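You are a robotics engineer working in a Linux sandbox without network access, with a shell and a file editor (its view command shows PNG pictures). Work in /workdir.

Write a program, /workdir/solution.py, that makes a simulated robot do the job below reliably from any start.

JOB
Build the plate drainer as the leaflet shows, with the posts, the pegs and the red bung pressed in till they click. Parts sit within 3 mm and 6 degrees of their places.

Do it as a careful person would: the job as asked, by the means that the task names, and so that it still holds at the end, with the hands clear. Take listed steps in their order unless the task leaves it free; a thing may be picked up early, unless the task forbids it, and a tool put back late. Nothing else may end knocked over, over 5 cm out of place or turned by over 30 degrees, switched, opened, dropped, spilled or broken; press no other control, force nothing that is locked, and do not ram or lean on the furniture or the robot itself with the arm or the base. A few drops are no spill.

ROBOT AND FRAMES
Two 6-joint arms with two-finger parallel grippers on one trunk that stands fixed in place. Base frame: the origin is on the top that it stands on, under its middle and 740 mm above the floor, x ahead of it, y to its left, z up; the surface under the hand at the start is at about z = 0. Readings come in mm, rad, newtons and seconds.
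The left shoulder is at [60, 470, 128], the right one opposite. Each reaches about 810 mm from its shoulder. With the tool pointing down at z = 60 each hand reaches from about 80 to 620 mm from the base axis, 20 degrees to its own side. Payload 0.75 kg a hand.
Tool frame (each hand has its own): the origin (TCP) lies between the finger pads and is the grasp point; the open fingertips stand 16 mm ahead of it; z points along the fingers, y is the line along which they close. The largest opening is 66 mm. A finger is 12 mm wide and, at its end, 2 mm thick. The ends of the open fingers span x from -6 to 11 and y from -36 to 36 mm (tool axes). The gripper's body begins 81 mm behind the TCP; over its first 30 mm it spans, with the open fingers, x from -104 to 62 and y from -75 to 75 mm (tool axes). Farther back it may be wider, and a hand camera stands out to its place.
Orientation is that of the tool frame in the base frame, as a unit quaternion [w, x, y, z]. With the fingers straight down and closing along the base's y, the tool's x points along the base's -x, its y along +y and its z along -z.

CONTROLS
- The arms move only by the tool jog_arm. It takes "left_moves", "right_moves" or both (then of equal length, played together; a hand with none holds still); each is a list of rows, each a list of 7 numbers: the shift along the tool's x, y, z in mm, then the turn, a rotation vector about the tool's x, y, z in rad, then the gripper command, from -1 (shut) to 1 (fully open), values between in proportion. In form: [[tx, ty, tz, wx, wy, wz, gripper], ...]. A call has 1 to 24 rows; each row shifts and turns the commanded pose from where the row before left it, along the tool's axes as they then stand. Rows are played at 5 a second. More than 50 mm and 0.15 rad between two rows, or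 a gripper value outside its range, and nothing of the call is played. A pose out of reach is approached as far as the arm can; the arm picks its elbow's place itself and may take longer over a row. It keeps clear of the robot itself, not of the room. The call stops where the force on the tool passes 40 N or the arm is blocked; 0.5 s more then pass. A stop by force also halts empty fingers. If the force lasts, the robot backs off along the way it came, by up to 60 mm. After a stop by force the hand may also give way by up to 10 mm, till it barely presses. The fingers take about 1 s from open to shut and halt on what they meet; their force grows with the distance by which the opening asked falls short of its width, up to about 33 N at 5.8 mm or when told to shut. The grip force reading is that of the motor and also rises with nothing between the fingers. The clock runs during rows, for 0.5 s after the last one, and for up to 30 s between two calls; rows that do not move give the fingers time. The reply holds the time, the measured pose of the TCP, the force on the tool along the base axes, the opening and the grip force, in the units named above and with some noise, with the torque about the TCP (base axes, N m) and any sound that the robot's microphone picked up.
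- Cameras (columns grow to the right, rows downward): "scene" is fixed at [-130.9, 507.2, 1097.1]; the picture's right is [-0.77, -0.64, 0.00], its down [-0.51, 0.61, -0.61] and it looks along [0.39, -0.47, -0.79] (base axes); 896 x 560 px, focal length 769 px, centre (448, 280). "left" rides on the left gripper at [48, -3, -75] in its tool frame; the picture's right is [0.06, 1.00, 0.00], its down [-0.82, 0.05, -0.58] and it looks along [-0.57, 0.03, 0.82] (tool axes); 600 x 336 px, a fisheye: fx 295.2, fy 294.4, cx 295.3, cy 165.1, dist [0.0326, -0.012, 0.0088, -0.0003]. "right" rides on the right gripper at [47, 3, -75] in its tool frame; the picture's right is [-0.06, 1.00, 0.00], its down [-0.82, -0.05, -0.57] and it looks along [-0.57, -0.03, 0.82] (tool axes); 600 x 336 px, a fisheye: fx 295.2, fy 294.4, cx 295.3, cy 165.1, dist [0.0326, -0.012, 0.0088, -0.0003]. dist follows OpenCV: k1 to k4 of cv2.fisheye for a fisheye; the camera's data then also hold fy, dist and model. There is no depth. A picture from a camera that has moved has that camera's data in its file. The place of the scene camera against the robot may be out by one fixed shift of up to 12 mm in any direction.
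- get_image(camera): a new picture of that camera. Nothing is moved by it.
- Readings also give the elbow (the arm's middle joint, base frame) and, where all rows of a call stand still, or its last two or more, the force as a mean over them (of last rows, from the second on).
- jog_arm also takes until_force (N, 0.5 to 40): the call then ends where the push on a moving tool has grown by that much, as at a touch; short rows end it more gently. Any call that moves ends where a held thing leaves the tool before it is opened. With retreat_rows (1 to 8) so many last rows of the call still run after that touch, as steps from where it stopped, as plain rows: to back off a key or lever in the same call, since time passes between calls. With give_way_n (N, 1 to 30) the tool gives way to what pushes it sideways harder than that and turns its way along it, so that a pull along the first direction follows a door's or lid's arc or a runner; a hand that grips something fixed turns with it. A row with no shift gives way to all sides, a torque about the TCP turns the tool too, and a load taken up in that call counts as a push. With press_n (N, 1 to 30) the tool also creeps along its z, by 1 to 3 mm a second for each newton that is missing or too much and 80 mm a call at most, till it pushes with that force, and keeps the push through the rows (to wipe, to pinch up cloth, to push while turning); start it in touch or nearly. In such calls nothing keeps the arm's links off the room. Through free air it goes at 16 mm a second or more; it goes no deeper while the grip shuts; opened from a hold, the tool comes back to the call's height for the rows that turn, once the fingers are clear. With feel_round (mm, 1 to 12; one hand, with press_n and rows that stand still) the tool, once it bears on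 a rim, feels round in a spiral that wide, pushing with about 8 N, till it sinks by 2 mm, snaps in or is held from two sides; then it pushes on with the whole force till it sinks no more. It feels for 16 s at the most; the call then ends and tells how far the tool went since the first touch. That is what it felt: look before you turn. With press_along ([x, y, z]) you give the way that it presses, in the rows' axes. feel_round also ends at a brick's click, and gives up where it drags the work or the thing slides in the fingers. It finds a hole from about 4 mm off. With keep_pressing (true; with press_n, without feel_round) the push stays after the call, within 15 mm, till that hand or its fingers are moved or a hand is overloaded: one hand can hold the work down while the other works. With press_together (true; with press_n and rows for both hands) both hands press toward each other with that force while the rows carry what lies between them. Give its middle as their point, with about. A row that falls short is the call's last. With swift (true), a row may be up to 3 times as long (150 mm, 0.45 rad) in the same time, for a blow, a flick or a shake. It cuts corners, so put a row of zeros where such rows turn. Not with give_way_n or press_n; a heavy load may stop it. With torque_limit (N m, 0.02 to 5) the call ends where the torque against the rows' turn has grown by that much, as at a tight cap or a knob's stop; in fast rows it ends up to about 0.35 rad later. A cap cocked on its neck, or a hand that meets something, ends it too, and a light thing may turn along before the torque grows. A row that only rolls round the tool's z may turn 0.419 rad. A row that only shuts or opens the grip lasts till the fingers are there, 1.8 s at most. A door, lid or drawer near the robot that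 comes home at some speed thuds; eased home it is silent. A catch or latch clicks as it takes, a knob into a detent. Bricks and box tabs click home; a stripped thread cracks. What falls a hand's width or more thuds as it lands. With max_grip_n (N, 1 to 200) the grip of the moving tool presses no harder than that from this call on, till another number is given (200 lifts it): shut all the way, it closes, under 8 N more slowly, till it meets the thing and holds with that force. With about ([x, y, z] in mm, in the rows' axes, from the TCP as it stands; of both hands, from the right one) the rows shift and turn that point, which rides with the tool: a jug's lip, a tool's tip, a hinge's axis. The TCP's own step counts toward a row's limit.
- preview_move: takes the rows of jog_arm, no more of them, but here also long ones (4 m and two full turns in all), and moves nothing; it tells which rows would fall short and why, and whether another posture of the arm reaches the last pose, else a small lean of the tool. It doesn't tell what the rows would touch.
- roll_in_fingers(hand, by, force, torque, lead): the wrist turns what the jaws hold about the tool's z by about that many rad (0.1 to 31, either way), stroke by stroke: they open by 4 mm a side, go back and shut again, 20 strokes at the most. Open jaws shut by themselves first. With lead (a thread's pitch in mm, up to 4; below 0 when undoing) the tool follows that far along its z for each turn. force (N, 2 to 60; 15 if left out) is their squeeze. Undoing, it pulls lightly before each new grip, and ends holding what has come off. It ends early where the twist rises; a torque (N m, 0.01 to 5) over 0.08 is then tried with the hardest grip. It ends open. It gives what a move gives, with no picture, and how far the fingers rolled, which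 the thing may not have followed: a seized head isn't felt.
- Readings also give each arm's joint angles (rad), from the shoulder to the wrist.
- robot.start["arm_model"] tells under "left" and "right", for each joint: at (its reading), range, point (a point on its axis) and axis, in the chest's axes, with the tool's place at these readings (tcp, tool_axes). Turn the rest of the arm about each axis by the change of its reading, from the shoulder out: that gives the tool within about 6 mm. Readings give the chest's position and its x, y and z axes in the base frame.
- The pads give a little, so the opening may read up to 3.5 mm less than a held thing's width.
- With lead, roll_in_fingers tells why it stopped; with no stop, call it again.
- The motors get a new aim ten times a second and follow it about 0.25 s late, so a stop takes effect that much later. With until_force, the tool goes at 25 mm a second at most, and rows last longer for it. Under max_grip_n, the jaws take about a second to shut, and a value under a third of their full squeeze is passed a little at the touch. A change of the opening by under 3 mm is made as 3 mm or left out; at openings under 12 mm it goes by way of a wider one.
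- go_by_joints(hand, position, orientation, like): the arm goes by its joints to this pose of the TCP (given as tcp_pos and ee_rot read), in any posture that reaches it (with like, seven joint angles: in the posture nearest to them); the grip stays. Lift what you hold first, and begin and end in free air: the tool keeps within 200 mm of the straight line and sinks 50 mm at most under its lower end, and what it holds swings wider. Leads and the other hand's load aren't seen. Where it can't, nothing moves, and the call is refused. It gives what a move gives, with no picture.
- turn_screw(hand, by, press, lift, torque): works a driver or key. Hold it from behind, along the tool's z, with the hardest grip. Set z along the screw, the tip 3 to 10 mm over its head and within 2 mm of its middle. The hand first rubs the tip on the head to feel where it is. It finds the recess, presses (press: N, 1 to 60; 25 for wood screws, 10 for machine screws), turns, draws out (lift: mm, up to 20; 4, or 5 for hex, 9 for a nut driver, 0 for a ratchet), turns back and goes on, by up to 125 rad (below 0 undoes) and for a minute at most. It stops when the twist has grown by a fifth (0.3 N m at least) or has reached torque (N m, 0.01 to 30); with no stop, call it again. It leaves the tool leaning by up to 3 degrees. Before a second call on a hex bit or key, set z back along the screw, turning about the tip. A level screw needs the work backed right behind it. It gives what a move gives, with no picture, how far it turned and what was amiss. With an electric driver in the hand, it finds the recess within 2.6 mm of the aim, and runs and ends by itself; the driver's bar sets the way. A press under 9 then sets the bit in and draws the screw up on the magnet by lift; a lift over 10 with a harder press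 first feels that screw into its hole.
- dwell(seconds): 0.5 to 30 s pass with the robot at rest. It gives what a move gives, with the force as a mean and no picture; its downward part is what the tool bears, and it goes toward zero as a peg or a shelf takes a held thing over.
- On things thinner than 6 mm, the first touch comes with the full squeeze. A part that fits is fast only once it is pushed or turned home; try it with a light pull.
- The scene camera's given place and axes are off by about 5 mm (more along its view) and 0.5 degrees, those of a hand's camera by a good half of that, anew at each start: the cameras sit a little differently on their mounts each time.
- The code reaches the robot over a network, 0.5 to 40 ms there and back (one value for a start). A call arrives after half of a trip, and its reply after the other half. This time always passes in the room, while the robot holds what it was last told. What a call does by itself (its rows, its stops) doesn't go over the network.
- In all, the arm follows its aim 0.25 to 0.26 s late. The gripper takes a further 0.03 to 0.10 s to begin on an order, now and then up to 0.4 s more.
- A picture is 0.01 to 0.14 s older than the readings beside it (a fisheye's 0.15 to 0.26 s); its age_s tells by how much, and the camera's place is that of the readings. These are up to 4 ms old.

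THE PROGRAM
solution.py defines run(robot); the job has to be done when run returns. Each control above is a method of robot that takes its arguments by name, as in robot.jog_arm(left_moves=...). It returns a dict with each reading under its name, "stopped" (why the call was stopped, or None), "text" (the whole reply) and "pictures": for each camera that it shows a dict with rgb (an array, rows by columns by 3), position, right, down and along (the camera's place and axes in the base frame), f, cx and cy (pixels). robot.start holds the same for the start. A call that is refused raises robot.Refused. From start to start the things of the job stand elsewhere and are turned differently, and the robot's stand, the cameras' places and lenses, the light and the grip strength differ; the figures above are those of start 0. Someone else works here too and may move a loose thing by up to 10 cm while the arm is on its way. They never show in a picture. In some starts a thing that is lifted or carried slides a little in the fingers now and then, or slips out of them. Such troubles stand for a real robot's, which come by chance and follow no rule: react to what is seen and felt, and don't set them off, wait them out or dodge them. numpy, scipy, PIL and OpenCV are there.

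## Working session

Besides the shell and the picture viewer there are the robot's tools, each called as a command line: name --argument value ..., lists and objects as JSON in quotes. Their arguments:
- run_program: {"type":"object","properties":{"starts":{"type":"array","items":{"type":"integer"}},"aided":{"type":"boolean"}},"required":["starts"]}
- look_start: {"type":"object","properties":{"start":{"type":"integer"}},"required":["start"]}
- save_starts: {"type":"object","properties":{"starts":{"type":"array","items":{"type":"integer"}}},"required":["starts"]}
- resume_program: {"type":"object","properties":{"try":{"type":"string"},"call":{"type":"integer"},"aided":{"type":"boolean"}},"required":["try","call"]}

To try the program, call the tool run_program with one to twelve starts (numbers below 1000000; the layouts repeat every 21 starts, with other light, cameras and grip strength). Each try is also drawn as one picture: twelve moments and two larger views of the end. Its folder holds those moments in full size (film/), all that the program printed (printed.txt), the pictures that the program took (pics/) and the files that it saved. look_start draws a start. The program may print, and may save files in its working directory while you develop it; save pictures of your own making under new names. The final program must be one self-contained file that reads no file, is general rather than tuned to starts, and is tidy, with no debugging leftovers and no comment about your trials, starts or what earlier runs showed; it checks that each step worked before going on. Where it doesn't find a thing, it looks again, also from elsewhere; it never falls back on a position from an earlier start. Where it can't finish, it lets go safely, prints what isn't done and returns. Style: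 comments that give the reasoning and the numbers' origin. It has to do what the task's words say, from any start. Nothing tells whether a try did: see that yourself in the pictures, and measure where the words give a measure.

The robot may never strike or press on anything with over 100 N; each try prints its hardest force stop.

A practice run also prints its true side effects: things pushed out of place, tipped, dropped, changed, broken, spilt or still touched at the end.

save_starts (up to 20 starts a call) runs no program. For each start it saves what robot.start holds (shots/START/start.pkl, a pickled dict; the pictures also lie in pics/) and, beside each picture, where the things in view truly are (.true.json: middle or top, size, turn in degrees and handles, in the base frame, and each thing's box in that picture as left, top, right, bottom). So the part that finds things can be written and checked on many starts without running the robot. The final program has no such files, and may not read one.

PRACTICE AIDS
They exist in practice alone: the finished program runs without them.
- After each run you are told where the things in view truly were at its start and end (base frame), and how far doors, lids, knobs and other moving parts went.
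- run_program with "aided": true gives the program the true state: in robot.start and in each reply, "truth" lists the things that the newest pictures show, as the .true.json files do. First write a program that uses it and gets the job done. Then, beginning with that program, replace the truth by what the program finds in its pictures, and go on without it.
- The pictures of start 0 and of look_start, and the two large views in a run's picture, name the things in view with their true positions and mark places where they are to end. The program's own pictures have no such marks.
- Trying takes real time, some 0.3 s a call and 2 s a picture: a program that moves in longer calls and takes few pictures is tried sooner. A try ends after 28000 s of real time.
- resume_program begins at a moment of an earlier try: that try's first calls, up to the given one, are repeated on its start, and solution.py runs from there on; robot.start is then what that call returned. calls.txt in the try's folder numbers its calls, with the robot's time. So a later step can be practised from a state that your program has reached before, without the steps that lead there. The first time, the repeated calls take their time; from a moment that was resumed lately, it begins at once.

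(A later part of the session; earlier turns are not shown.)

```bash
cd /workdir && ls && cat build.sh && wc -l src/* && ls runs | tail -30
```

```text
__pycache__
an1.py
an10.py
an11.py
an12.py
an2.py
an3.py
an4.py
an5.py
an6.py
an7.py
an8.py
an9.py
b0.pkl
b1.pkl
b2.pkl
build.sh
drop.py
ds.py
dv.py
e.py
e1.py
e2.py
e3.py
ed.py
fake.py
fr.pkl
geo.py
hs.py
hz.py
jl.py
k0.pkl
kin0.py
lay.py
lg.py
lib0.py
lw.py
m1.py
m2.py
m3.py
m4.py
m5.py
mdl.py
mont.py
none.py
old
ov.py
pics
plan.py
pm.py
prep.py
prof.py
rec.py
rp.py
rq.py
runs
shots
skip.py
solution.py
src
st.py
start0
t1.py
t10.py
t11.py
t12.py
t13.py
t2.py
t20.py
t21.py
t22.py
t23.py
t24.py
t25.py
t26.py
t27.py
t28.py
t29.py
t3.py
t4.py
t5.py
t6.py
t7.py
t8.py
t9.py
tr.py
v
views.pkl
x0.py
x1.py
x2.py
x3.py
x3b.py
xt.py
#!/bin/bash
# usage: build.sh [experiment file]; without it the final program is built
cd /workdir
if [ -n "$1" ]; then cat src/*.py rec.py "$@" > solution.py; else cat src/*.py > solution.py; fi
python3 -m py_compile solution.py
    16 src/00_head.py
   101 src/10_geometry.py
   195 src/20_shape.py
   218 src/30_photo.py
   105 src/32_match.py
    40 src/35_hand.py
   282 src/40_parts.py
   335 src/55_arm.py
   116 src/60_chart.py
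   140 src/70_space.py
   113 src/75_bench.py
   274 src/77_survey.py
   362 src/80_handling.py
   208 src/85_passing.py
    96 src/90_job.py
  2601 total
017_start76
017_start79
017_start80
017_start82
017_start83
017_start84
017_start85
017_start86
018_start84
018_start87
018_start88
018_start89
018_start90
018_start91
019_start1
019_start10
019_start3
019_start4
019_start6
019_start8
021_start11
021_start12
021_start13
021_start2
021_start5
021_start7
022_start12
022_start16
022_start3
022_start4
```

```bash
cd /workdir && cat src/00_head.py src/40_parts.py src/90_job.py
```

```text
"""Builds the plate drainer."""

import copy
from contextlib import suppress
from functools import cache, cached_property, partial
from itertools import chain, islice, product

import cv2
import numpy as np
from scipy.linalg import block_diag
from scipy.ndimage import gaussian_filter
from scipy.spatial.distance import cdist
from scipy.spatial.transform import Rotation

cv2.setNumThreads(1)        # the pictures are small: more threads only add overhead

# ---------------------------------------------------------------------------------------------
# The kit. Dimensions were measured on close-up pictures. Each part's origin is the middle of
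# its foot. The base's x runs from the drain to the caddy, its y toward the pegs.
# ---------------------------------------------------------------------------------------------

FLOOR = 6.0                                                     # the base's inner floor
HOOP_XS = [-96.0 + 26 * i for i in range(6)]
LEG, HOOP_TOP = 45.0, 93.0                                      # half the span; the top bar's axis
PEG_SOCKETS = [(70.0, 48.0), (108.0, 48.0)]
CORNERS = [(-134.0, 84.0), (-134.0, -84.0), (134.0, 84.0), (134.0, -84.0)]
DRAIN = (-128.0, 0.0)
FENCE = (90.0, -32.0)


def base_shape():
    s = Shape()
    s.frame(150, 100, 19.7, Z, 1, BLUISH, step=7)
    s.frame(147.1, 97.1, 19.7, Z, -1, BRIGHT, step=7)
    s.frame(150, 100, 0, -Z, 1, BLUISH, step=9)
    s.solid_walls(150, 100, 3, 20)
    s.solid_box((-150, -100, 0), (150, 100, FLOOR))
    s.frame(32.8, 39.8, 21.7, Z, 1, BRIGHT, FENCE)
    s.frame(30.1, 37.1, 21.7, Z, -1, BRIGHT, FENCE)
    s.solid_walls(33, 40, 3, 22, FENCE)
    for x in HOOP_XS[:5]:
        for side in (1, -1):
            s.line((x + 13 + side * 1.15, -55, 11), (x + 13 + side * 1.15, 55, 11), Z, side * X, BRIGHT, 12)
    # Sockets: place, height, outer radius, bore's radius. Each bore has a chamfer 1.1 mm deep.
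    sockets = ([(x, y, 32, 7.4, 2.8) for x in HOOP_XS for y in (LEG, -LEG)] + [(*DRAIN, 16, 11.5, 7.1)]
               + [(*p, 26, 8.4, 4.1) for p in PEG_SOCKETS] + [(*p, 28, 10.5, 6.0) for p in CORNERS])
    for x, y, top, outer, bore in sockets:
        s.ring((x, y, top), outer, (0, 1), (1, 0), BRIGHT)
        s.ring((x, y, top - 1.1), bore, (-1, 1), (-1, 0), BRIGHT, 12)
        s.outline((x, y, FLOOR + 1), (x, y, top - 2), outer, ANY, 6)
        s.solid_bar((x, y, 0), (x, y, top - 1.6), outer)
    return s


def stand_shape():
    """The wooden stand that the hoops and the divider come in; its origin is under the hoops."""
    s = Shape()
    s.box(106.2, 56.2, 0, 32, ANY, (-14.7, 0), 7)
    for side in (1, -1):
        s.box(2.6, 26.9, 32, 52, ANY, (-105 + side * 5.3, 0))
    return s


def block_shape():
    """The wooden block that the posts and the pegs come in."""
    s = Shape()
    s.box(65, 38, 0, 23, ANY)
    return s


def hoop_shape():
    s, bend = Shape(), np.linspace(0, np.pi / 2, 5)
    half = np.vstack([(0, LEG + 0.2, 0), (0, LEG - 17.8, HOOP_TOP - 18) + 18 * np.c_[0 * bend, np.cos(bend), np.sin(bend)]])
    wire = np.vstack([half, half[::-1] * (1, -1, 1)])
    for a, b in zip(wire, wire[1:]):
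        s.outline(a, b, 2.3, ANY)
        s.solid_bar(a, b, 2.5)
    for side in (1, -1):
        s.ring((0, side * (LEG + 0.2), 0), 2.1, (0, -1), (1, 0), ANY, 8)
    return s


def divider_shape():
    s, half = Shape(), np.array([(0, 25.3, 0), (0, 25.3, 82.5), (0, 13.1, 97.9)])
    rim = np.vstack([half, half[::-1] * (1, -1, 1), half[:1]])
    for a, b in zip(rim, rim[1:]):
        for side in (1, -1):
            s.line(a + side * 1.9 * X, b + side * 1.9 * X, side * X, np.cross(b - a, X), YELLOWISH, 3)
    for y, z in ((25.3, 82.5), (21.2, 87.6), (17.2, 92.8), (13.1, 97.9)):
        s.solid_box((-1.9, -y, 0), (1.9, y, z))
    return s


def caddy_shape():
    s = Shape()
    s.frame(28.8, 35.8, 84.7, Z, 1, GREENISH, step=3)
    s.frame(26.2, 33.2, 84.7, Z, -1, BRIGHT, step=3)
    s.frame(28.8, 35.8, 0, -Z, 1, GREENISH, step=4)
    s.upright_edges(28.8, 35.8, 1, 84, GREENISH)
    s.solid_walls(28.8, 35.8, 2.6, 84.7)
    s.solid_box((-28.8, -35.8, 0), (28.8, 35.8, 3))
    return s


def post_shape():
    s = Shape()
    s.drum(5.9, 0, 18, ANY, (1, 0), 3)          # spigot
    s.drum(7.95, 18, 88, ANY)
    s.drum(3.9, 88, 110, ANY, (0, 1), 3)        # pin
    return s


def peg_shape():
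    s = Shape()
    s.drum(4, 0, 18, TEALISH, (1, 0), 3)        # spigot
    s.drum(6.05, 18, 112, TEALISH, (1, 0))
    s.drum(8.4, 112, 122.5, TEALISH, (1, 1), 3)
    s.ring(126 * Z, 5, (0, 1), (1, 1), TEALISH, 12)
    s.solid_bar(122 * Z, 126 * Z, 5)
    return s


def bung_shape():
    s = Shape()
    s.drum(6.9, 0, 6.8, REDDISH, (1, 0), 2)     # plug
    s.drum(11, 6.8, 10, REDDISH, (1, 1), 1.5)   # flange
    s.drum(6.5, 10, 24, REDDISH, (0, 1), 3)     # knob
    return s


def rail_shape(half, cue):
    s, neck = Shape(), half - 7.8
    for side in (1, -1):
        eye = side * half * X
        for z, way in ((9.7, 1), (0, -1)):
            s.line((-neck, side * 6.15, z), (neck, side * 6.15, z), way * Z, side * Y, cue)
            s.ring(eye + z * Z, 9.85, (0, way), (1, 0), cue, 24, lambda out: out[:, 0] * side > -0.7)
        s.ring(eye + 9.7 * Z, 5.85, (0, 1), (-1, 1), cue)
        s.ring(eye + 8.3 * Z, 4.3, (-1, 1), (-1, 0), cue)
        s.outline(eye + Z, eye + 9 * Z, 9.85, cue, 3)
        s.solid_bar(eye, eye + 9.7 * Z, 9.85)
    s.solid_box((-neck, -6.15, 0), (neck, 6.15, 9.7))
    return s


def leaflet_shape():
    """A board 433 by 300 mm that leans back by 27 degrees; its origin is under its lower edge."""
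    s, up = Shape(), np.array([138.0, 0, 267])
    face = np.cross(up, Y)
    for a, b, out in ((-216 * Y, 216 * Y, -up), (up - 216 * Y, up + 216 * Y, up), (216 * Y, up + 216 * Y, Y),
                      (-216 * Y, up - 216 * Y, -Y)):
        s.line(a, b, face, unit(out) - 5 * unit(face), BRIGHT, 9)
    for share in np.linspace(0, 1, 15)[1:]:
        s.solid_box((up[0] * share - 5, -216, 0), (200, 216, up[2] * share))
    return s


def room_shape():
    """The table's far right corner, and the walls that stand 10 mm beyond its edges."""
    s = Shape()
    s.line((-560, 0, 0), (-10, 0, 0), Z, -5 * Z - Y, YELLOWISH, 9)
    s.line((0, 10, 0), (0, 900, 0), Z, -5 * Z + X, YELLOWISH, 9)
    s.solid_box((10, -2000, 0), (2000, 2000, 2000))
    s.solid_box((-2000, -2000, 0), (2000, -10, 2000))
    return s


def trunk_shape():
    """The camera's mast and the feet of both arms, in the base frame."""
    s = Shape()
    s.solid_bar(0 * Z, 75 * Z, 58)
    s.solid_bar(0 * Z, 900 * Z, 32)
    for side in (1, -1):
        foot = np.array([60, side * 470, 0])
        s.solid_bar(foot, foot + 20 * Z, 112)
        s.solid_bar(foot, foot + 85 * Z, 75)
    return s


class Grasp:
    """A way to hold a part: `point` lies between the pads, `depth` mm from their ends."""

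    def __init__(self, point, depth, width, yaw=0.0, pitch=0.0, roll=0.0, cost=0.0, spare=12.0, frame=IDENTITY):
        self.tool = frame @ pose(point, pointing(yaw, pitch, roll)) @ shift(-PAD_X, 0, depth - TIP_Z)
        self.width, self.cost = width, cost + (abs(pitch) + abs(roll)) / 30
        # Room for an error of some millimetres, but the fingers stay slim between neighbours.
        self.opening = min(width + spare, OPEN)


# Paints: the lowest and highest tints (see Photo.tints) against the table's wood, with a margin
# for shade and glare.
GREY = (0.2, -0.15, -1.2), (0.7, 0.1, 0.8)
BLACK = (0.16, -0.15, -3.0), (0.7, 0.1, -0.25)
WHITE = (0.15, -0.15, 0.1), (0.7, 0.1, 3.0)
BLUE = (0.62, -0.25, -3.0), (3.0, 0.1, 3.0)
TEAL = (0.5, 0.12, -3.0), (3.0, 0.55, 3.0)
GREEN = (-0.1, 0.28, -3.0), (0.65, 3.0, 3.0)
YELLOW = (-3.0, 0.15, -3.0), (-0.3, 3.0, 3.0)
RED = (-3.0, -3.0, -3.0), (0.2, -0.22, 3.0)


class Kind:
    """A sort of thing.

    turns: how many ways round it looks the same. tips: the points that must meet its seat.
    grasps: holds good enough to fit it. offers: more holds, good only for bringing it nearer.
    rests: (axis, degrees) for each way that it may lie on the table, as a turn from upright.
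    pinches: (point, direction, width) where fingers can shut on it however it has fallen.
    presses: where the shut fingers bear on it, if it has to click. berth: extra room to give it.
    play: how far along its x and y it may miss its seat and still go in.
    slender: it skids or swings in the fingers if it is pushed against its seat's rim.
    """

    def __init__(self, name, shape, paint=None, turns=1, tips=((0, 0, 0),), grasps=(), offers=(), pinches=(),
                 presses=(), rests=(), berth=0.0, play=(1.4, 1.4), slender=False):
        self.name, self.shape, self.paint, self.tips = name, shape, paint, np.array(tips, float)
        self.berth, self.play, self.slender = berth, play, slender
        self.turns = [spin(Z, 2 * np.pi * i / turns) for i in range(turns)]
        self.grasps, self.offers, self.pinches, self.presses = list(grasps), list(offers), list(pinches), list(presses)
        self.rests = [shape.resting(spin(axis, degrees * DEG)) for axis, degrees in rests]
        # A thing stands by itself if its foot is at least a third as wide as it is high.
        size = np.ptp(shape.bounds, axis=0)
        self.stands = 3 * size[:2].min() > size[2]
        # The turns by right angles about its middle that change its box by less than 30 mm.
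        self.overturns = [shift(*shape.middle) @ pose(axes=axes) @ shift(*-shape.middle)
                          for axes in Rotation.create_group("O").as_matrix() if (abs(axes @ size) < size + 30).all()]
        # Points that show the paint: a little inside the edges, and low enough to have table behind.
        points = shape.samples[shape.samples[:, 2] < 130, :3]
        self.painted = 0.95 * points + 0.05 * shape.middle


def tip_down(height, pitch, width):
    """A hold on an upright axis with the fingertips' lowest corner at a given height."""
    return Grasp((height + 4.75 * np.sin(pitch * DEG)) * Z, 0, width, pitch=pitch, spare=10)


def rail_kind(name, half, cue, paint):
    grasps = [Grasp((x * half, 0, 5), 3.2 - abs(pitch) / 16, 12.3, pitch=pitch, cost=abs(x) * 4)
              for x in (0, -0.25, 0.25, -0.5, 0.5) for pitch in (0, 12, 24, 36, -15, -30)]
    # Leaning sideways, the fingers pinch it across its corners: for a rail by a wall or far off.
    offers = [Grasp((x * half, 0, 5.2), 1.5 - abs(pitch) / 12, 13.5, 0, pitch, roll, abs(x) * 2, 6)
              for x in (0, -0.6, 0.6) for pitch in (0, 20, -20) for roll in (14, -14, 26, -26)]
    pinches = [((x * half, 0, 4.85), way, width) for x in (0, 0.35, 0.7) for way, width in ((Y, 12.3), (Z, 9.7))]
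    return Kind(name, rail_shape(half, cue), paint, 2, [(half, 0, 0), (-half, 0, 0)], grasps, offers, pinches,
                rests=[(X, 0), (X, 90)])


BASE = Kind("base", base_shape(), GREY)
STAND = Kind("stand", stand_shape())
BLOCK = Kind("block", block_shape())
LEAFLET = Kind("leaflet", leaflet_shape(), WHITE, berth=6)
ROOM = Kind("room", room_shape(), WHITE, berth=6)
TRUNK = Kind("trunk", trunk_shape(), BLACK, berth=6)
BUNG = Kind("bung", bung_shape(), RED, 24, grasps=[tip_down(13.5, pitch, 13) for pitch in (0, 12, 24)],
            offers=[tip_down(13.5, pitch, 13) for pitch in (36, 48)],
            pinches=[(19 * Z, Y, 13), (8.4 * Z, Y, 22)],
            presses=[tip_down(10.5, pitch, 13) for pitch in (0, 12, 24)], rests=[(X, angle) for angle in (0, 59, 108, 180)])
PEG = Kind("peg", peg_shape(), TEAL, 24,
           grasps=[Grasp(z * Z, 12, 12, pitch=pitch) for z, pitch in ((80, 0), (76, 12), (66, 22), (90, 42))]
           + [Grasp(117 * Z, 7, 16.8, pitch=pitch, cost=1.5) for pitch in (0, 15, 30)],
           pinches=[(z * Z, Y, 12) for z in (30, 60, 95)],
           presses=[tip_down(126, pitch, 0) for pitch in (0, 10)], rests=[(X, 88.6)])
POST = Kind("post", post_shape(), None, 24,
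            grasps=[Grasp(z * Z, 12, 16, pitch=pitch) for z, pitch in ((70, 0), (70, 12), (70, 24), (70, 36), (52, 44))],
            pinches=[(z * Z, Y, 16) for z in (28, 52, 78)],
            presses=[tip_down(88.5, pitch, 7.8) for pitch in (0, 12, 24, 36)], rests=[(X, 90)])
# A round wire may be taken from the side as well, which lengthens the arm's reach and shows a leg.
HOOP = Kind("hoop", hoop_shape(), WHITE, 2, [(0, LEG, 0), (0, -LEG, 0)],
            [Grasp((0, y, HOOP_TOP), 9, 5, 90, pitch, side * roll) for y, pitch in ((-18, -4), (-10, -12))
             for roll in (15, 27, 38, 48, 56) for side in (1, -1)],
            [Grasp((0, side * LEG, 58), 10, 5, 90, -side * pitch) for pitch in (55, 70, 85) for side in (1, -1)],
            [(point, rotation(wire * angle * DEG) @ X, 5) for angle in range(0, 180, 30)
             for point, wire in (((0, 15, HOOP_TOP), Y), ((0, LEG, 60), Z), ((0, LEG, 22), Z))],
            rests=[(Y, 90)], slender=True)
# With the hand leaning by some 20 degrees, its camera sights along the divider's edge into the groove.
DIVIDER = Kind("divider", divider_shape(), YELLOW, 2, [(0, 25, 0), (0, -25, 0)],
               [Grasp((0, -6, 90), 4, 3.8, 90, pitch, cost=abs(pitch - 20) / 12) for pitch in (-12, 0, 10, 20, 30)],
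               [Grasp((0, side * 14, 48), 6, 3.8, 90, -side * pitch) for pitch in (55, 70, 85) for side in (1, -1)]
               + [Grasp(48 * Z, 10, 50.6, 0, pitch) for pitch in (60, 75)],
               [(z * Z, Y, 50.6) for z in (15, 48)] + [((0, y, z), X, 3.8) for y, z in ((0, 8), (18, 15), (18, 65), (0, 90))],
               rests=[(Y, 90)], play=(0.6, 1.0), slender=True)
CADDY = Kind("caddy", caddy_shape(), GREEN, 2, [(29, 36, 0), (-29, -36, 0), (29, -36, 0), (-29, 36, 0)],
             [Grasp((0, -12, 72), 8, 58, 90, pitch) for pitch in (0, -12, 15, -25, 30)]
             + [Grasp((side * 27.5, -16, 77), 8, 2.6, 90, pitch, cost=0.8) for side in (1, -1) for pitch in (0, -12, 15, 30)]
             + [Grasp((-8, side * 34.5, 77), 8, 2.6, 0, pitch, cost=0.9) for side in (1, -1) for pitch in (0, -12, 15, 30)],
             pinches=[((0, y, z), X, 58) for y in (0, 22) for z in (14, 42, 70)]
             + [((x, 34.5, 83.5), Y, 2.6) for x in (-13, 13)] + [((27.5, y, 83.5), X, 2.6) for y in (-20, 20)],
             rests=[(X, 0), (X, 90), (Y, 90), (X, 180)])
LONG_RAIL = rail_kind("long rail", 134, BLUISH, BLUE)
SHORT_RAIL = rail_kind("short rail", 84, DARK, BLACK)

KIT = {BUNG: 1, HOOP: 6, PEG: 2, CADDY: 1, DIVIDER: 1, POST: 4, LONG_RAIL: 2, SHORT_RAIL: 2}
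# How the parts come, nearest to the base first.
PACKED = {STAND: [(HOOP, shift(75 - 30 * i, 0, 4)) for i in range(6)] + [(DIVIDER, shift(-105, 0, 32))],
          BLOCK: [(PEG, shift(x, 20, 5)) for x in (0, 45)]
                 + [(POST, shift(x, y, 5)) for x, y in ((-45, 20), (-45, -20), (0, -20), (45, -20))]}


# ---------------------------------------------------------------------------------------------
# The job.
# ---------------------------------------------------------------------------------------------

class Builder(Fetcher):
    def __init__(self, robot):
        super().__init__(robot)
        self.fitted = []

    def seats(self, base):
        """The leaflet's steps, in order."""
        yield Seat(BUNG, base, shift(*DRAIN, 9), 7)
        for x in HOOP_XS:
            yield Seat(HOOP, base, shift(x, 0, 8), 24)
        for socket in PEG_SOCKETS:
            yield Seat(PEG, base, shift(*socket, 8), 18)
        yield Seat(CADDY, base, shift(*FENCE, 8), 14)
        yield Seat(DIVIDER, self.all(CADDY)[0], shift(z=4) @ spin(Z, 90 * DEG), 80.7, 77)
        for corner in CORNERS:
            yield Seat(POST, base, shift(*corner, 10), 18)
        for y in (84, -84):
            yield Seat(LONG_RAIL, base, shift(0, y, 98), 22)
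        for x in (-134, 134):
            yield Seat(SHORT_RAIL, base, shift(x, 0, 108) @ spin(Z, 90 * DEG), 12)

    def at_hand(self, seat):
        """The parts to choose from for a seat. A holder that is lost and needed is looked for first."""
        parts = [part for part in self.all(seat.kind) if part not in self.fitted]
        # A part that was begun with, and is in a hand or astray, is dealt with before any other.
        parts = [part for part in parts if part.taken] or parts
        for thing in [seat.holder.root] + [part.root for part in parts if part.root is not part]:
            if thing.lost:
                self.hunt(thing)
        return parts

    def secure(self, part, seat, clicked):
        """Make sure that a part is home. A click tells so; else it has to show there, within 2 mm."""
        for presses_left in (2, 1, 0):
            if clicked:
                return
            aside, above, lean = self.inspect(part, seat)
            if aside > 2.5 or above > seat.depth - 2 or not (part.kind.presses and presses_left):
                break
            clicked = self.press_home(part)
        if max(aside, above) > 2.2 or lean > 5 * DEG:
            raise Trouble(f"the {part.kind.name} does not sit right")

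    def recover(self):
        """After any trouble: see what the hands still hold, and draw empty ones back from what they are close to."""
        for arm in self.arms:
            with suppress(Trouble):
                for part in self.contents(arm):
                    self.check_grip(part)
            with suppress(Trouble):
                hand = moved_balls(arm.place, self.load(arm))
                if not self.contents(arm) and arm.grasp and min(self.space(arm).gap(hand, FAR), *hand[:, 2]) < FAR / 2:
                    self.withdraw(arm)

    def install(self, seat):
        for tries_left in range(7, -1, -1):
            try:
                part, turn = self.fetch(self.at_hand(seat), seat)
                self.secure(part, seat, self.fit(part, seat, turn))
                part.fast = bool(part.kind.presses)
                return self.fitted.append(part)
            except Trouble as trouble:
                print(f"Fitting a {seat.kind.name}: {trouble}.")
                self.recover()
                if not tries_left or isinstance(trouble, Missing):
                    raise

    def build(self):
        for seat in self.seats(self.survey()):
            self.install(seat)

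    def finish(self):
        """Let go of whatever is still held, and take both hands away."""
        for arm in self.arms:
            with suppress(Trouble):
                for part in self.contents(arm):
                    self.lay_down(part)
            with suppress(Trouble):
                self.park(arm)

    def left_over(self):
        counts = {kind.name: count - sum(part.kind is kind for part in self.fitted) for kind, count in KIT.items()}
        return ", ".join(f"{name} ({count})" for name, count in counts.items() if count)


def run(robot):
    builder = Builder(robot)
    try:
        builder.build()
    except Trouble as trouble:
        print(f"Not done, since {trouble}. Still to be fitted: {builder.left_over()}.")
    builder.finish()
```

```bash
cd /workdir && cat src/80_handling.py
```

```text
# ---------------------------------------------------------------------------------------------
# Handling: taking a part, fitting it and pressing it home.
# ---------------------------------------------------------------------------------------------

class Seat:
    """Where a part belongs: a pose on a holder, `depth` mm below its mouth and `throat` mm below its narrows."""

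    def __init__(self, kind, holder, where, depth, throat=None):
        self.kind, self.holder, self.where, self.depth, self.throat = kind, holder, where, depth, throat or depth

    @property
    def place(self):
        return self.holder.place @ self.where

    def misfit(self, part):
        """How far the part's tips are from their places, sideways and upward, and its tilt."""
        off = inverse(self.place) @ part.place
        tips = min((moved(off @ turn, self.kind.tips) - self.kind.tips for turn in self.kind.turns),
                   key=lambda miss: abs(miss).max())
        return np.hypot(tips[:, 0], tips[:, 1]).max(), tips[:, 2].max(), tilt(off)


class Handler(Surveyor):
    CLEAR = 20.0                # parts are carried this far above what they stand in
    PADS = [(PAD_X, 0, 10)]     # the point of the hand that a grasp has to get right

    def jostle(self, thing, mm):
        """Allow for a thing that stands on a level face having been pushed a little."""
        lever = carry(pose(axes=thing.place[:3, :3].T))
        self.chart.loosen(thing, lever @ flat(mm, mm / 3) @ lever.T)

    @staticmethod
    def slip(part, mm):
        """The covariance of a held part's sliding between the pads, and turning about its grasp."""
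        lever = carry(inverse(part.seat) @ shift(PAD_X, 0, 8))
        about_x = 1.5 if part.kind is HOOP else 0.15      # a round wire rolls between the pads
        return lever @ spread(np.array([1, 0.1, 1]) * mm, np.array([about_x, 1.5, 0.15]) * mm) @ lever.T

    def track(self, thing, photos):
        """Measure a thing and what it stands in, which may have been pushed. Returns those that showed."""
        root = thing.root
        # The wider the search, the likelier a fit by chance, so the more support is asked for.
        for mm, least in (1.5, 0.45), (10, 0.55):
            if root.holder:
                self.chart.loosen(root, self.slip(root, mm / 2))
            else:
                self.jostle(root, mm)
            shown = {each: self.accept(each, self.measure(each, photos), least) for each in dict.fromkeys([root, thing])}
            found = {each for each, verdicts in shown.items() if any(verdicts.values())}
            if found or not any(shown.values()):
                break
        return found

    def verify(self, thing):
        """A poor view proves nothing, so a thing counts as lost only after a look from close by."""
        if thing.root.holder:
            raise Trouble(f"the {thing.kind.name} does not show in the hand")
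        if not self.confirm(thing):
            self.lose(thing, "is not where it was seen")

    @staticmethod
    def lose(thing, how):
        thing.holder, thing.seat, thing.lost, thing.fast = None, thing.place, True, False
        raise Trouble(f"the {thing.kind.name} {how}")

    def holds(self, arm, part, place, rise, grasps):
        """Those of the grasps that work on the part if it stands at a place: {grasp: (cost, turn)}."""
        space, found = self.space(arm, part, other_angles=self.parking(self.other(arm))), {}
        for grasp in grasps:
            for cost, turn in space.visits(place, part.kind, grasp, inverse(grasp.tool), rise)[:1]:
                found[grasp] = grasp.cost + cost, turn
        return found

    def rise(self, part):
        """How far a part has to be lifted to be clear of what it stands in or lies among."""
        if isinstance(part.holder, Thing):
            return self.CLEAR + {HOOP: 28, DIVIDER: 20 if part.holder.kind is STAND else 82}.get(part.kind, 20)
        balls = moved_balls(part.place, part.kind.shape.balls)
        space = Space(self.right, [thing for thing in self.known if thing is not part and not thing.kind.berth], None)
        return self.CLEAR + max([10] + [up for up in range(10, 130, 5) if space.gap(balls + (0, 0, up, 0), 4) < 4])

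    def reach_for(self, arm, part, grasp, turn):
        """Bring the open hand to a grasp on a part, which is measured anew from close by."""
        def goal(back):
            return part.place @ turn @ grasp.tool @ shift(z=-back)

        arm.open_to(grasp.opening)
        for _ in range(3):
            self.travel(arm, arm.solve(goal(STANDOFF)))
            if not self.track(part, [arm.photograph()]):
                self.verify(part.root)
                self.park(self.other(arm))
                arm.open_to(grasp.opening)
                self.travel(arm, arm.solve(goal(STANDOFF)))
            if np.linalg.norm(pose_error(goal(STANDOFF), arm.place)[:3]) < 8:
                break
        arm.go(goal(18), speed=100)
        for back in (9, 3.5, 0.5, 0, 0):
            arm.creep(goal(back), self.PADS)
            if np.linalg.norm(moved(arm.place, self.PADS) - moved(goal(0), self.PADS)) < 1.2:
                break
        return six_of(inverse(goal(0)) @ arm.place)

    @staticmethod
    def grips(arm):
        """Whether the fingers are shut on the part. The pads give, so the gap reads up to 3.5 mm less."""
        return max(arm.grasp.width - 4.5, 0.7) < arm.gap < arm.grasp.width + 2.5

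    def pick(self, arm, part, grasp, turn):
        """Take a part from where it stands, or from the other hand."""
        other, source, rise = self.other(arm), part.root, self.rise(part)
        handed = part.holder is other
        if not handed:
            self.park(other)
        miss, arm.grasp = self.reach_for(arm, part, grasp, turn), grasp
        arm.open_to(0)
        if not self.grips(arm):
            self.withdraw(arm)
            self.chart.loosen(part, spread(1.5, 2))
            self.verify(part)
            raise Trouble(f"the {part.kind.name} did not come between the fingers")
        # The pads centre and square the part, but leave it as it was in their own plane.
        part.holder, part.seat = arm, inverse(grasp.tool @ nudge(miss * (1, 0, 1, 0, 1, 0)))
        part.fast, part.taken = False, True
        self.chart.enter(part, spread(0.5, 0.7) + self.slip(part, 1.5))
        if handed:
            self.withdraw(other)
            self.park(other)
        else:
            arm.go(shift(z=rise) @ arm.place, speed=60)
        if source is not part:
            self.jostle(source, 2)

    @staticmethod
    def withdraw(arm):
        arm.open_to(arm.grasp.opening)
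        arm.go(arm.place @ shift(z=-STANDOFF), speed=80)

    def watch(self, part, unlike=()):
        """Put the free hand where its camera best tells the places of the held part's tips."""
        arm, watcher = part.holder, self.other(part.holder)
        alike = self.all(LEAFLET) + self.all(ROOM) if part.kind.paint == WHITE else []

        def promise(photo):
            back = inverse(photo.camera)
            return photo.promise(part.kind.shape, back @ part.place, self.in_front(photo, [part]),
                                 [(thing.kind.shape, back @ thing.place) for thing in alike])

        # A hand sees what it holds foreshortened and in its own shadow, so that counts for little.
        known = np.linalg.inv(spread(0.5, 0.7) + self.slip(part, 3)) + 0.02 * promise(arm.imagine(arm.angles, arm.gap))
        levers = np.vstack([carry(shift(*-tip))[:3] / np.c_[[*part.kind.play, 3]] for tip in part.kind.tips])

        def blur(angles):
            photo = watcher.imagine(angles, OPEN)
            view = inverse(photo.camera) @ part.place
            error = np.linalg.inv(0.3 * promise(photo) + np.linalg.inv(spread(50, 50)))
            error = np.linalg.inv(known + np.linalg.inv(error + Chart.bias(part.kind.shape, view)))
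            return np.trace(levers @ error @ levers.T) * 10 ** sum(effort(angles, old) < 0.4 for old in unlike)

        middle = moved(part.place, np.minimum(part.kind.shape.middle, 25))
        options = [angles for distance in (190, 250, 330, 440)
                   for angles in islice(self.viewpoints(watcher, middle, distance, (25, 40, 52, 64), berth=45), 0, 28, 2)]
        self.look_from(watcher, sorted(options, key=blur))
        return watcher.angles

    def sight(self, part, photos, slip):
        """Measure a held part that has slid by about `slip` mm, or more if the pictures don't agree with that.
        Returns {photo: whether it showed the part}."""
        trials = []
        for mm in (slip, 5, 10):
            self.chart.loosen(part, self.slip(part, mm))
            fits = self.measure(part, photos)
            # The wider the search, the more merit comes by chance.
            trials.append((sum(fit.merit for fit in fits) - mm / 2, fits, self.chart.covariance.copy()))
            if mm > slip and all(fit.support > 0.5 for fit in max(trials, key=lambda trial: trial[0])[1]):
                break
        _, fits, self.chart.covariance = max(trials, key=lambda trial: trial[0])
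        return self.accept(part, fits, 0.45)

    def line_up(self, part, seat, goal, viewpoints):
        """Bring the held part to a pose over its seat, by both cameras."""
        arm, there = part.holder, False
        if seat.holder.holder:
            self.jostle(seat.holder, 0.5)
        for _ in range(4):
            self.check_grip(part)
            photos = [self.other(arm).photograph(), arm.photograph()]
            there, seen = self.track(seat.holder, photos) or there, self.sight(part, photos, 1)
            if not (there and seen.get(photos[0])):
                viewpoints.append(self.watch(part, viewpoints))
                continue
            tips = moved(part.seat, part.kind.tips)
            if abs(moved(arm.place, tips) - moved(goal(), tips))[:, :2].max() < 4:
                break
            arm.go(goal(), speed=60)
        if not there:
            self.lose(seat.holder.root, "is not where it was seen")

    def lower(self, part, goal, seat, stop):
        """Lead the part's tips into a seat and on to `stop`. Returns where they got to, in the part's axes.

        All steps go downward, so that the joints' friction, and with it the force read in free
        air, stays the same from one to the next: up to 4.5 N, while a touch reads 5.5 N or more.
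        """
        arm, tips = part.holder, moved(part.seat, part.kind.tips)

        def miss():
            return moved(inverse(goal(0) @ part.seat) @ arm.place, tips) - part.kind.tips

        arm.prime(goal(seat.depth))
        for above in (13, 9, 6.5, 4.5, 3.2, 2.2, 1.5):
            if above < miss()[:, 2].mean() - seat.depth - 1 or above < 5:
                arm.creep(goal(seat.depth + above), tips)
            if (above < 5 and abs(miss()[:, :2]).max() < 0.5) or (above < 7 and arm.push > 6):
                break
        height = min(miss()[:, 2].mean(), seat.depth + 3)
        while height > stop:
            free, height = miss().mean(0), max(height - (2 if height > seat.throat - 2 else 6), stop)
            arm.creep(goal(height), tips)
            now = miss().mean(0)
            # The wrist is soft: a part that bears on the rim is pushed aside before much force shows.
            if part.kind.slender and now[2] > seat.throat - 10 and (arm.push > 5.5 or np.hypot(*now[:2]) > 3):
                return np.r_[free[:2], seat.depth]
            if arm.push > 6 and height > stop:
                # A chamfer may yet lead it in; aiming deeper instead would push it aside.
                self.press(arm, 12, 2.5)
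                height = miss()[:, 2].mean()
                if now[2] - height < 1.2 or arm.clicked:
                    return np.r_[free[:2], now[2]]
        return miss().mean(0)

    @staticmethod
    def press(arm, most, travel):
        """Push down till a click, till so many newtons, or till the tool has sunk by `travel`."""
        reference = arm.place
        for _ in range(12):
            if arm.clicked or arm.push > most - 1 or reference[2, 3] - arm.place[2, 3] > travel:
                break
            arm.bear_down(reference, min(6, most + 1 - arm.push))
        # Take the load off before the fingers open, or the hand would drop as they do.
        for _ in range(3):
            if arm.push > 6:
                arm.bear_down(reference, 3 - arm.push)

    @staticmethod
    def likeliest(misses, play):
        """Where to aim. The pictures are good to about 0.8 mm, and the spots round a miss are less
        likely; but the arm's steps scatter as much, so one miss proves little."""
        spots = np.mgrid[-4:4.1:0.2, -4:4.1:0.2].transpose(1, 2, 0)
        odds = 1 / (1 + dots(spots, spots) / 4) ** 3
        for miss in misses:
            odds *= 1 - 0.75 * np.exp(-(((spots - miss) / play) ** 4).sum(2))
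        return spots.reshape(-1, 2)[cv2.GaussianBlur(odds, (0, 0), 0.8 / 0.2).argmax()]

    def way_in(self, part, seat):
        """Which way round the held part is best brought to a seat, or None if the hand can't get there."""
        arm = part.holder
        space = self.space(arm, other_angles=self.parking(self.other(arm)))
        visits = space.visits(seat.place, part.kind, arm.grasp, part.seat, seat.depth + self.CLEAR)
        return visits[0][1] if visits else None

    def fit(self, part, seat, turn):
        """Put the held part into its seat and let go of it. Returns whether it clicked."""
        arm, kind, misses, aim = part.holder, part.kind, [], np.zeros(2)

        def goal(height=seat.depth + 14):
            return seat.place @ turn @ shift(*aim, height) @ inverse(part.seat)

        self.park(self.other(arm))
        self.travel(arm, arm.solve(goal(seat.depth + self.CLEAR)))
        viewpoints, arm.clicked = [], False
        for attempt in range(12):
            if attempt % 3 == 0:
                viewpoints.append(self.watch(part, viewpoints))
            aim = self.likeliest(misses, kind.play)
            self.line_up(part, seat, goal, viewpoints)
            try:
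                *aside, height = self.lower(part, goal, seat, min(6, seat.depth - 3) if kind.presses else -1.5)
                misses.append(aim + aside)
                if height < max(seat.throat - 4, 8):
                    self.press(arm, *((33, 13) if kind.presses else (12, height - 0.7)))
                    # A part can also swing aside in the fingers, which the readings wouldn't tell.
                    if arm.clicked or self.shows_in(part, seat, seat.depth - 3 if kind.presses else 4, viewpoints):
                        break
            except Trouble:
                self.check_grip(part)
            arm.go(shift(z=goal(seat.depth + 16)[2, 3] - arm.place[2, 3]) @ arm.place, speed=60)
            self.chart.loosen(part, self.slip(part, 1.5))
        else:
            raise Trouble(f"the {kind.name} does not go in")
        part.holder, part.seat = seat.holder, seat.where @ turn
        self.chart.enter(part, spread(0.2, 0.3) if arm.clicked else spread((0.7, 0.7, 3), 1.2))
        self.withdraw(arm)
        return arm.clicked

    def shows_in(self, part, seat, height, viewpoints):
        """Whether both cameras now show the held part in line with its seat, and at most so high above it."""
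        for looks_left in (2, 1, 0):
            photos = [self.other(part.holder).photograph(), part.holder.photograph()]
            self.track(seat.holder, photos)
            seen, (aside, above, _) = self.sight(part, photos, 2), seat.misfit(part)
            # Beside a socket a tip is 10 mm off or more, beside the divider's groove 6 mm.
            if aside > 2 + 2 * min(part.kind.play) or above > height:
                break
            if seen and all(seen.values()):
                return True
            if looks_left:
                viewpoints.append(self.watch(part, viewpoints))
        return False

    def check_grip(self, part):
        """If the fingers shut on nothing, chart the part as lost and give up the step."""
        part.holder.open_to(0)
        if part.holder.gap < 0.7:
            self.lose(part, "slipped out of the fingers")

    def set_down(self, part, place):
        """Put the held part on the table and let go of it."""
        arm = part.holder

        def goal(height):
            return shift(z=height) @ place @ inverse(part.seat)

        self.travel(arm, arm.solve(goal(self.CLEAR + 10)))
        self.sight(part, [arm.photograph()], 1)
        arm.go(goal(14), speed=60)
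        for height in (9, 6, 3.5, 1.5, 0, -1.5, -3):
            arm.creep(goal(height), self.PADS)
            if height < 6 and arm.push > 5.5:
                break
        part.holder, part.seat = None, part.place
        if part.kind.stands and tilt(part.place) < 10 * DEG:
            part.seat = on_table(*part.place[:2, 3], heading(part.place))
        else:
            part.lost = True        # there is no telling how it will come to rest
        self.chart.enter(part, flat(2, 3))
        self.withdraw(arm)

    def press_home(self, part):
        """Bear on a part that stands in its socket with the fingers' ends. Returns whether it clicked."""
        options = [(cost, arm, grasp, turn) for arm in self.arms
                   for grasp, (cost, turn) in self.holds(arm, part, part.place, 0, part.kind.presses).items()]
        if not options:
            raise Trouble(f"the {part.kind.name} can't be reached to be pressed")
        _, arm, arm.grasp, turn = min(options, key=lambda option: option[0])
        self.park(self.other(arm))
        self.reach_for(arm, part, arm.grasp, turn)
        arm.open_to(0)
        arm.clicked = False
        with suppress(Trouble):
            self.press(arm, 36, 16)
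        self.withdraw(arm)
        return arm.clicked

    def inspect(self, part, seat):
        """Measure a part that has been let go of against its seat."""
        if part not in self.track(part, [arm.photograph() for arm in self.arms]):
            self.chart.loosen(part, spread(2, 4))
            self.verify(part)
        return seat.misfit(part)
```

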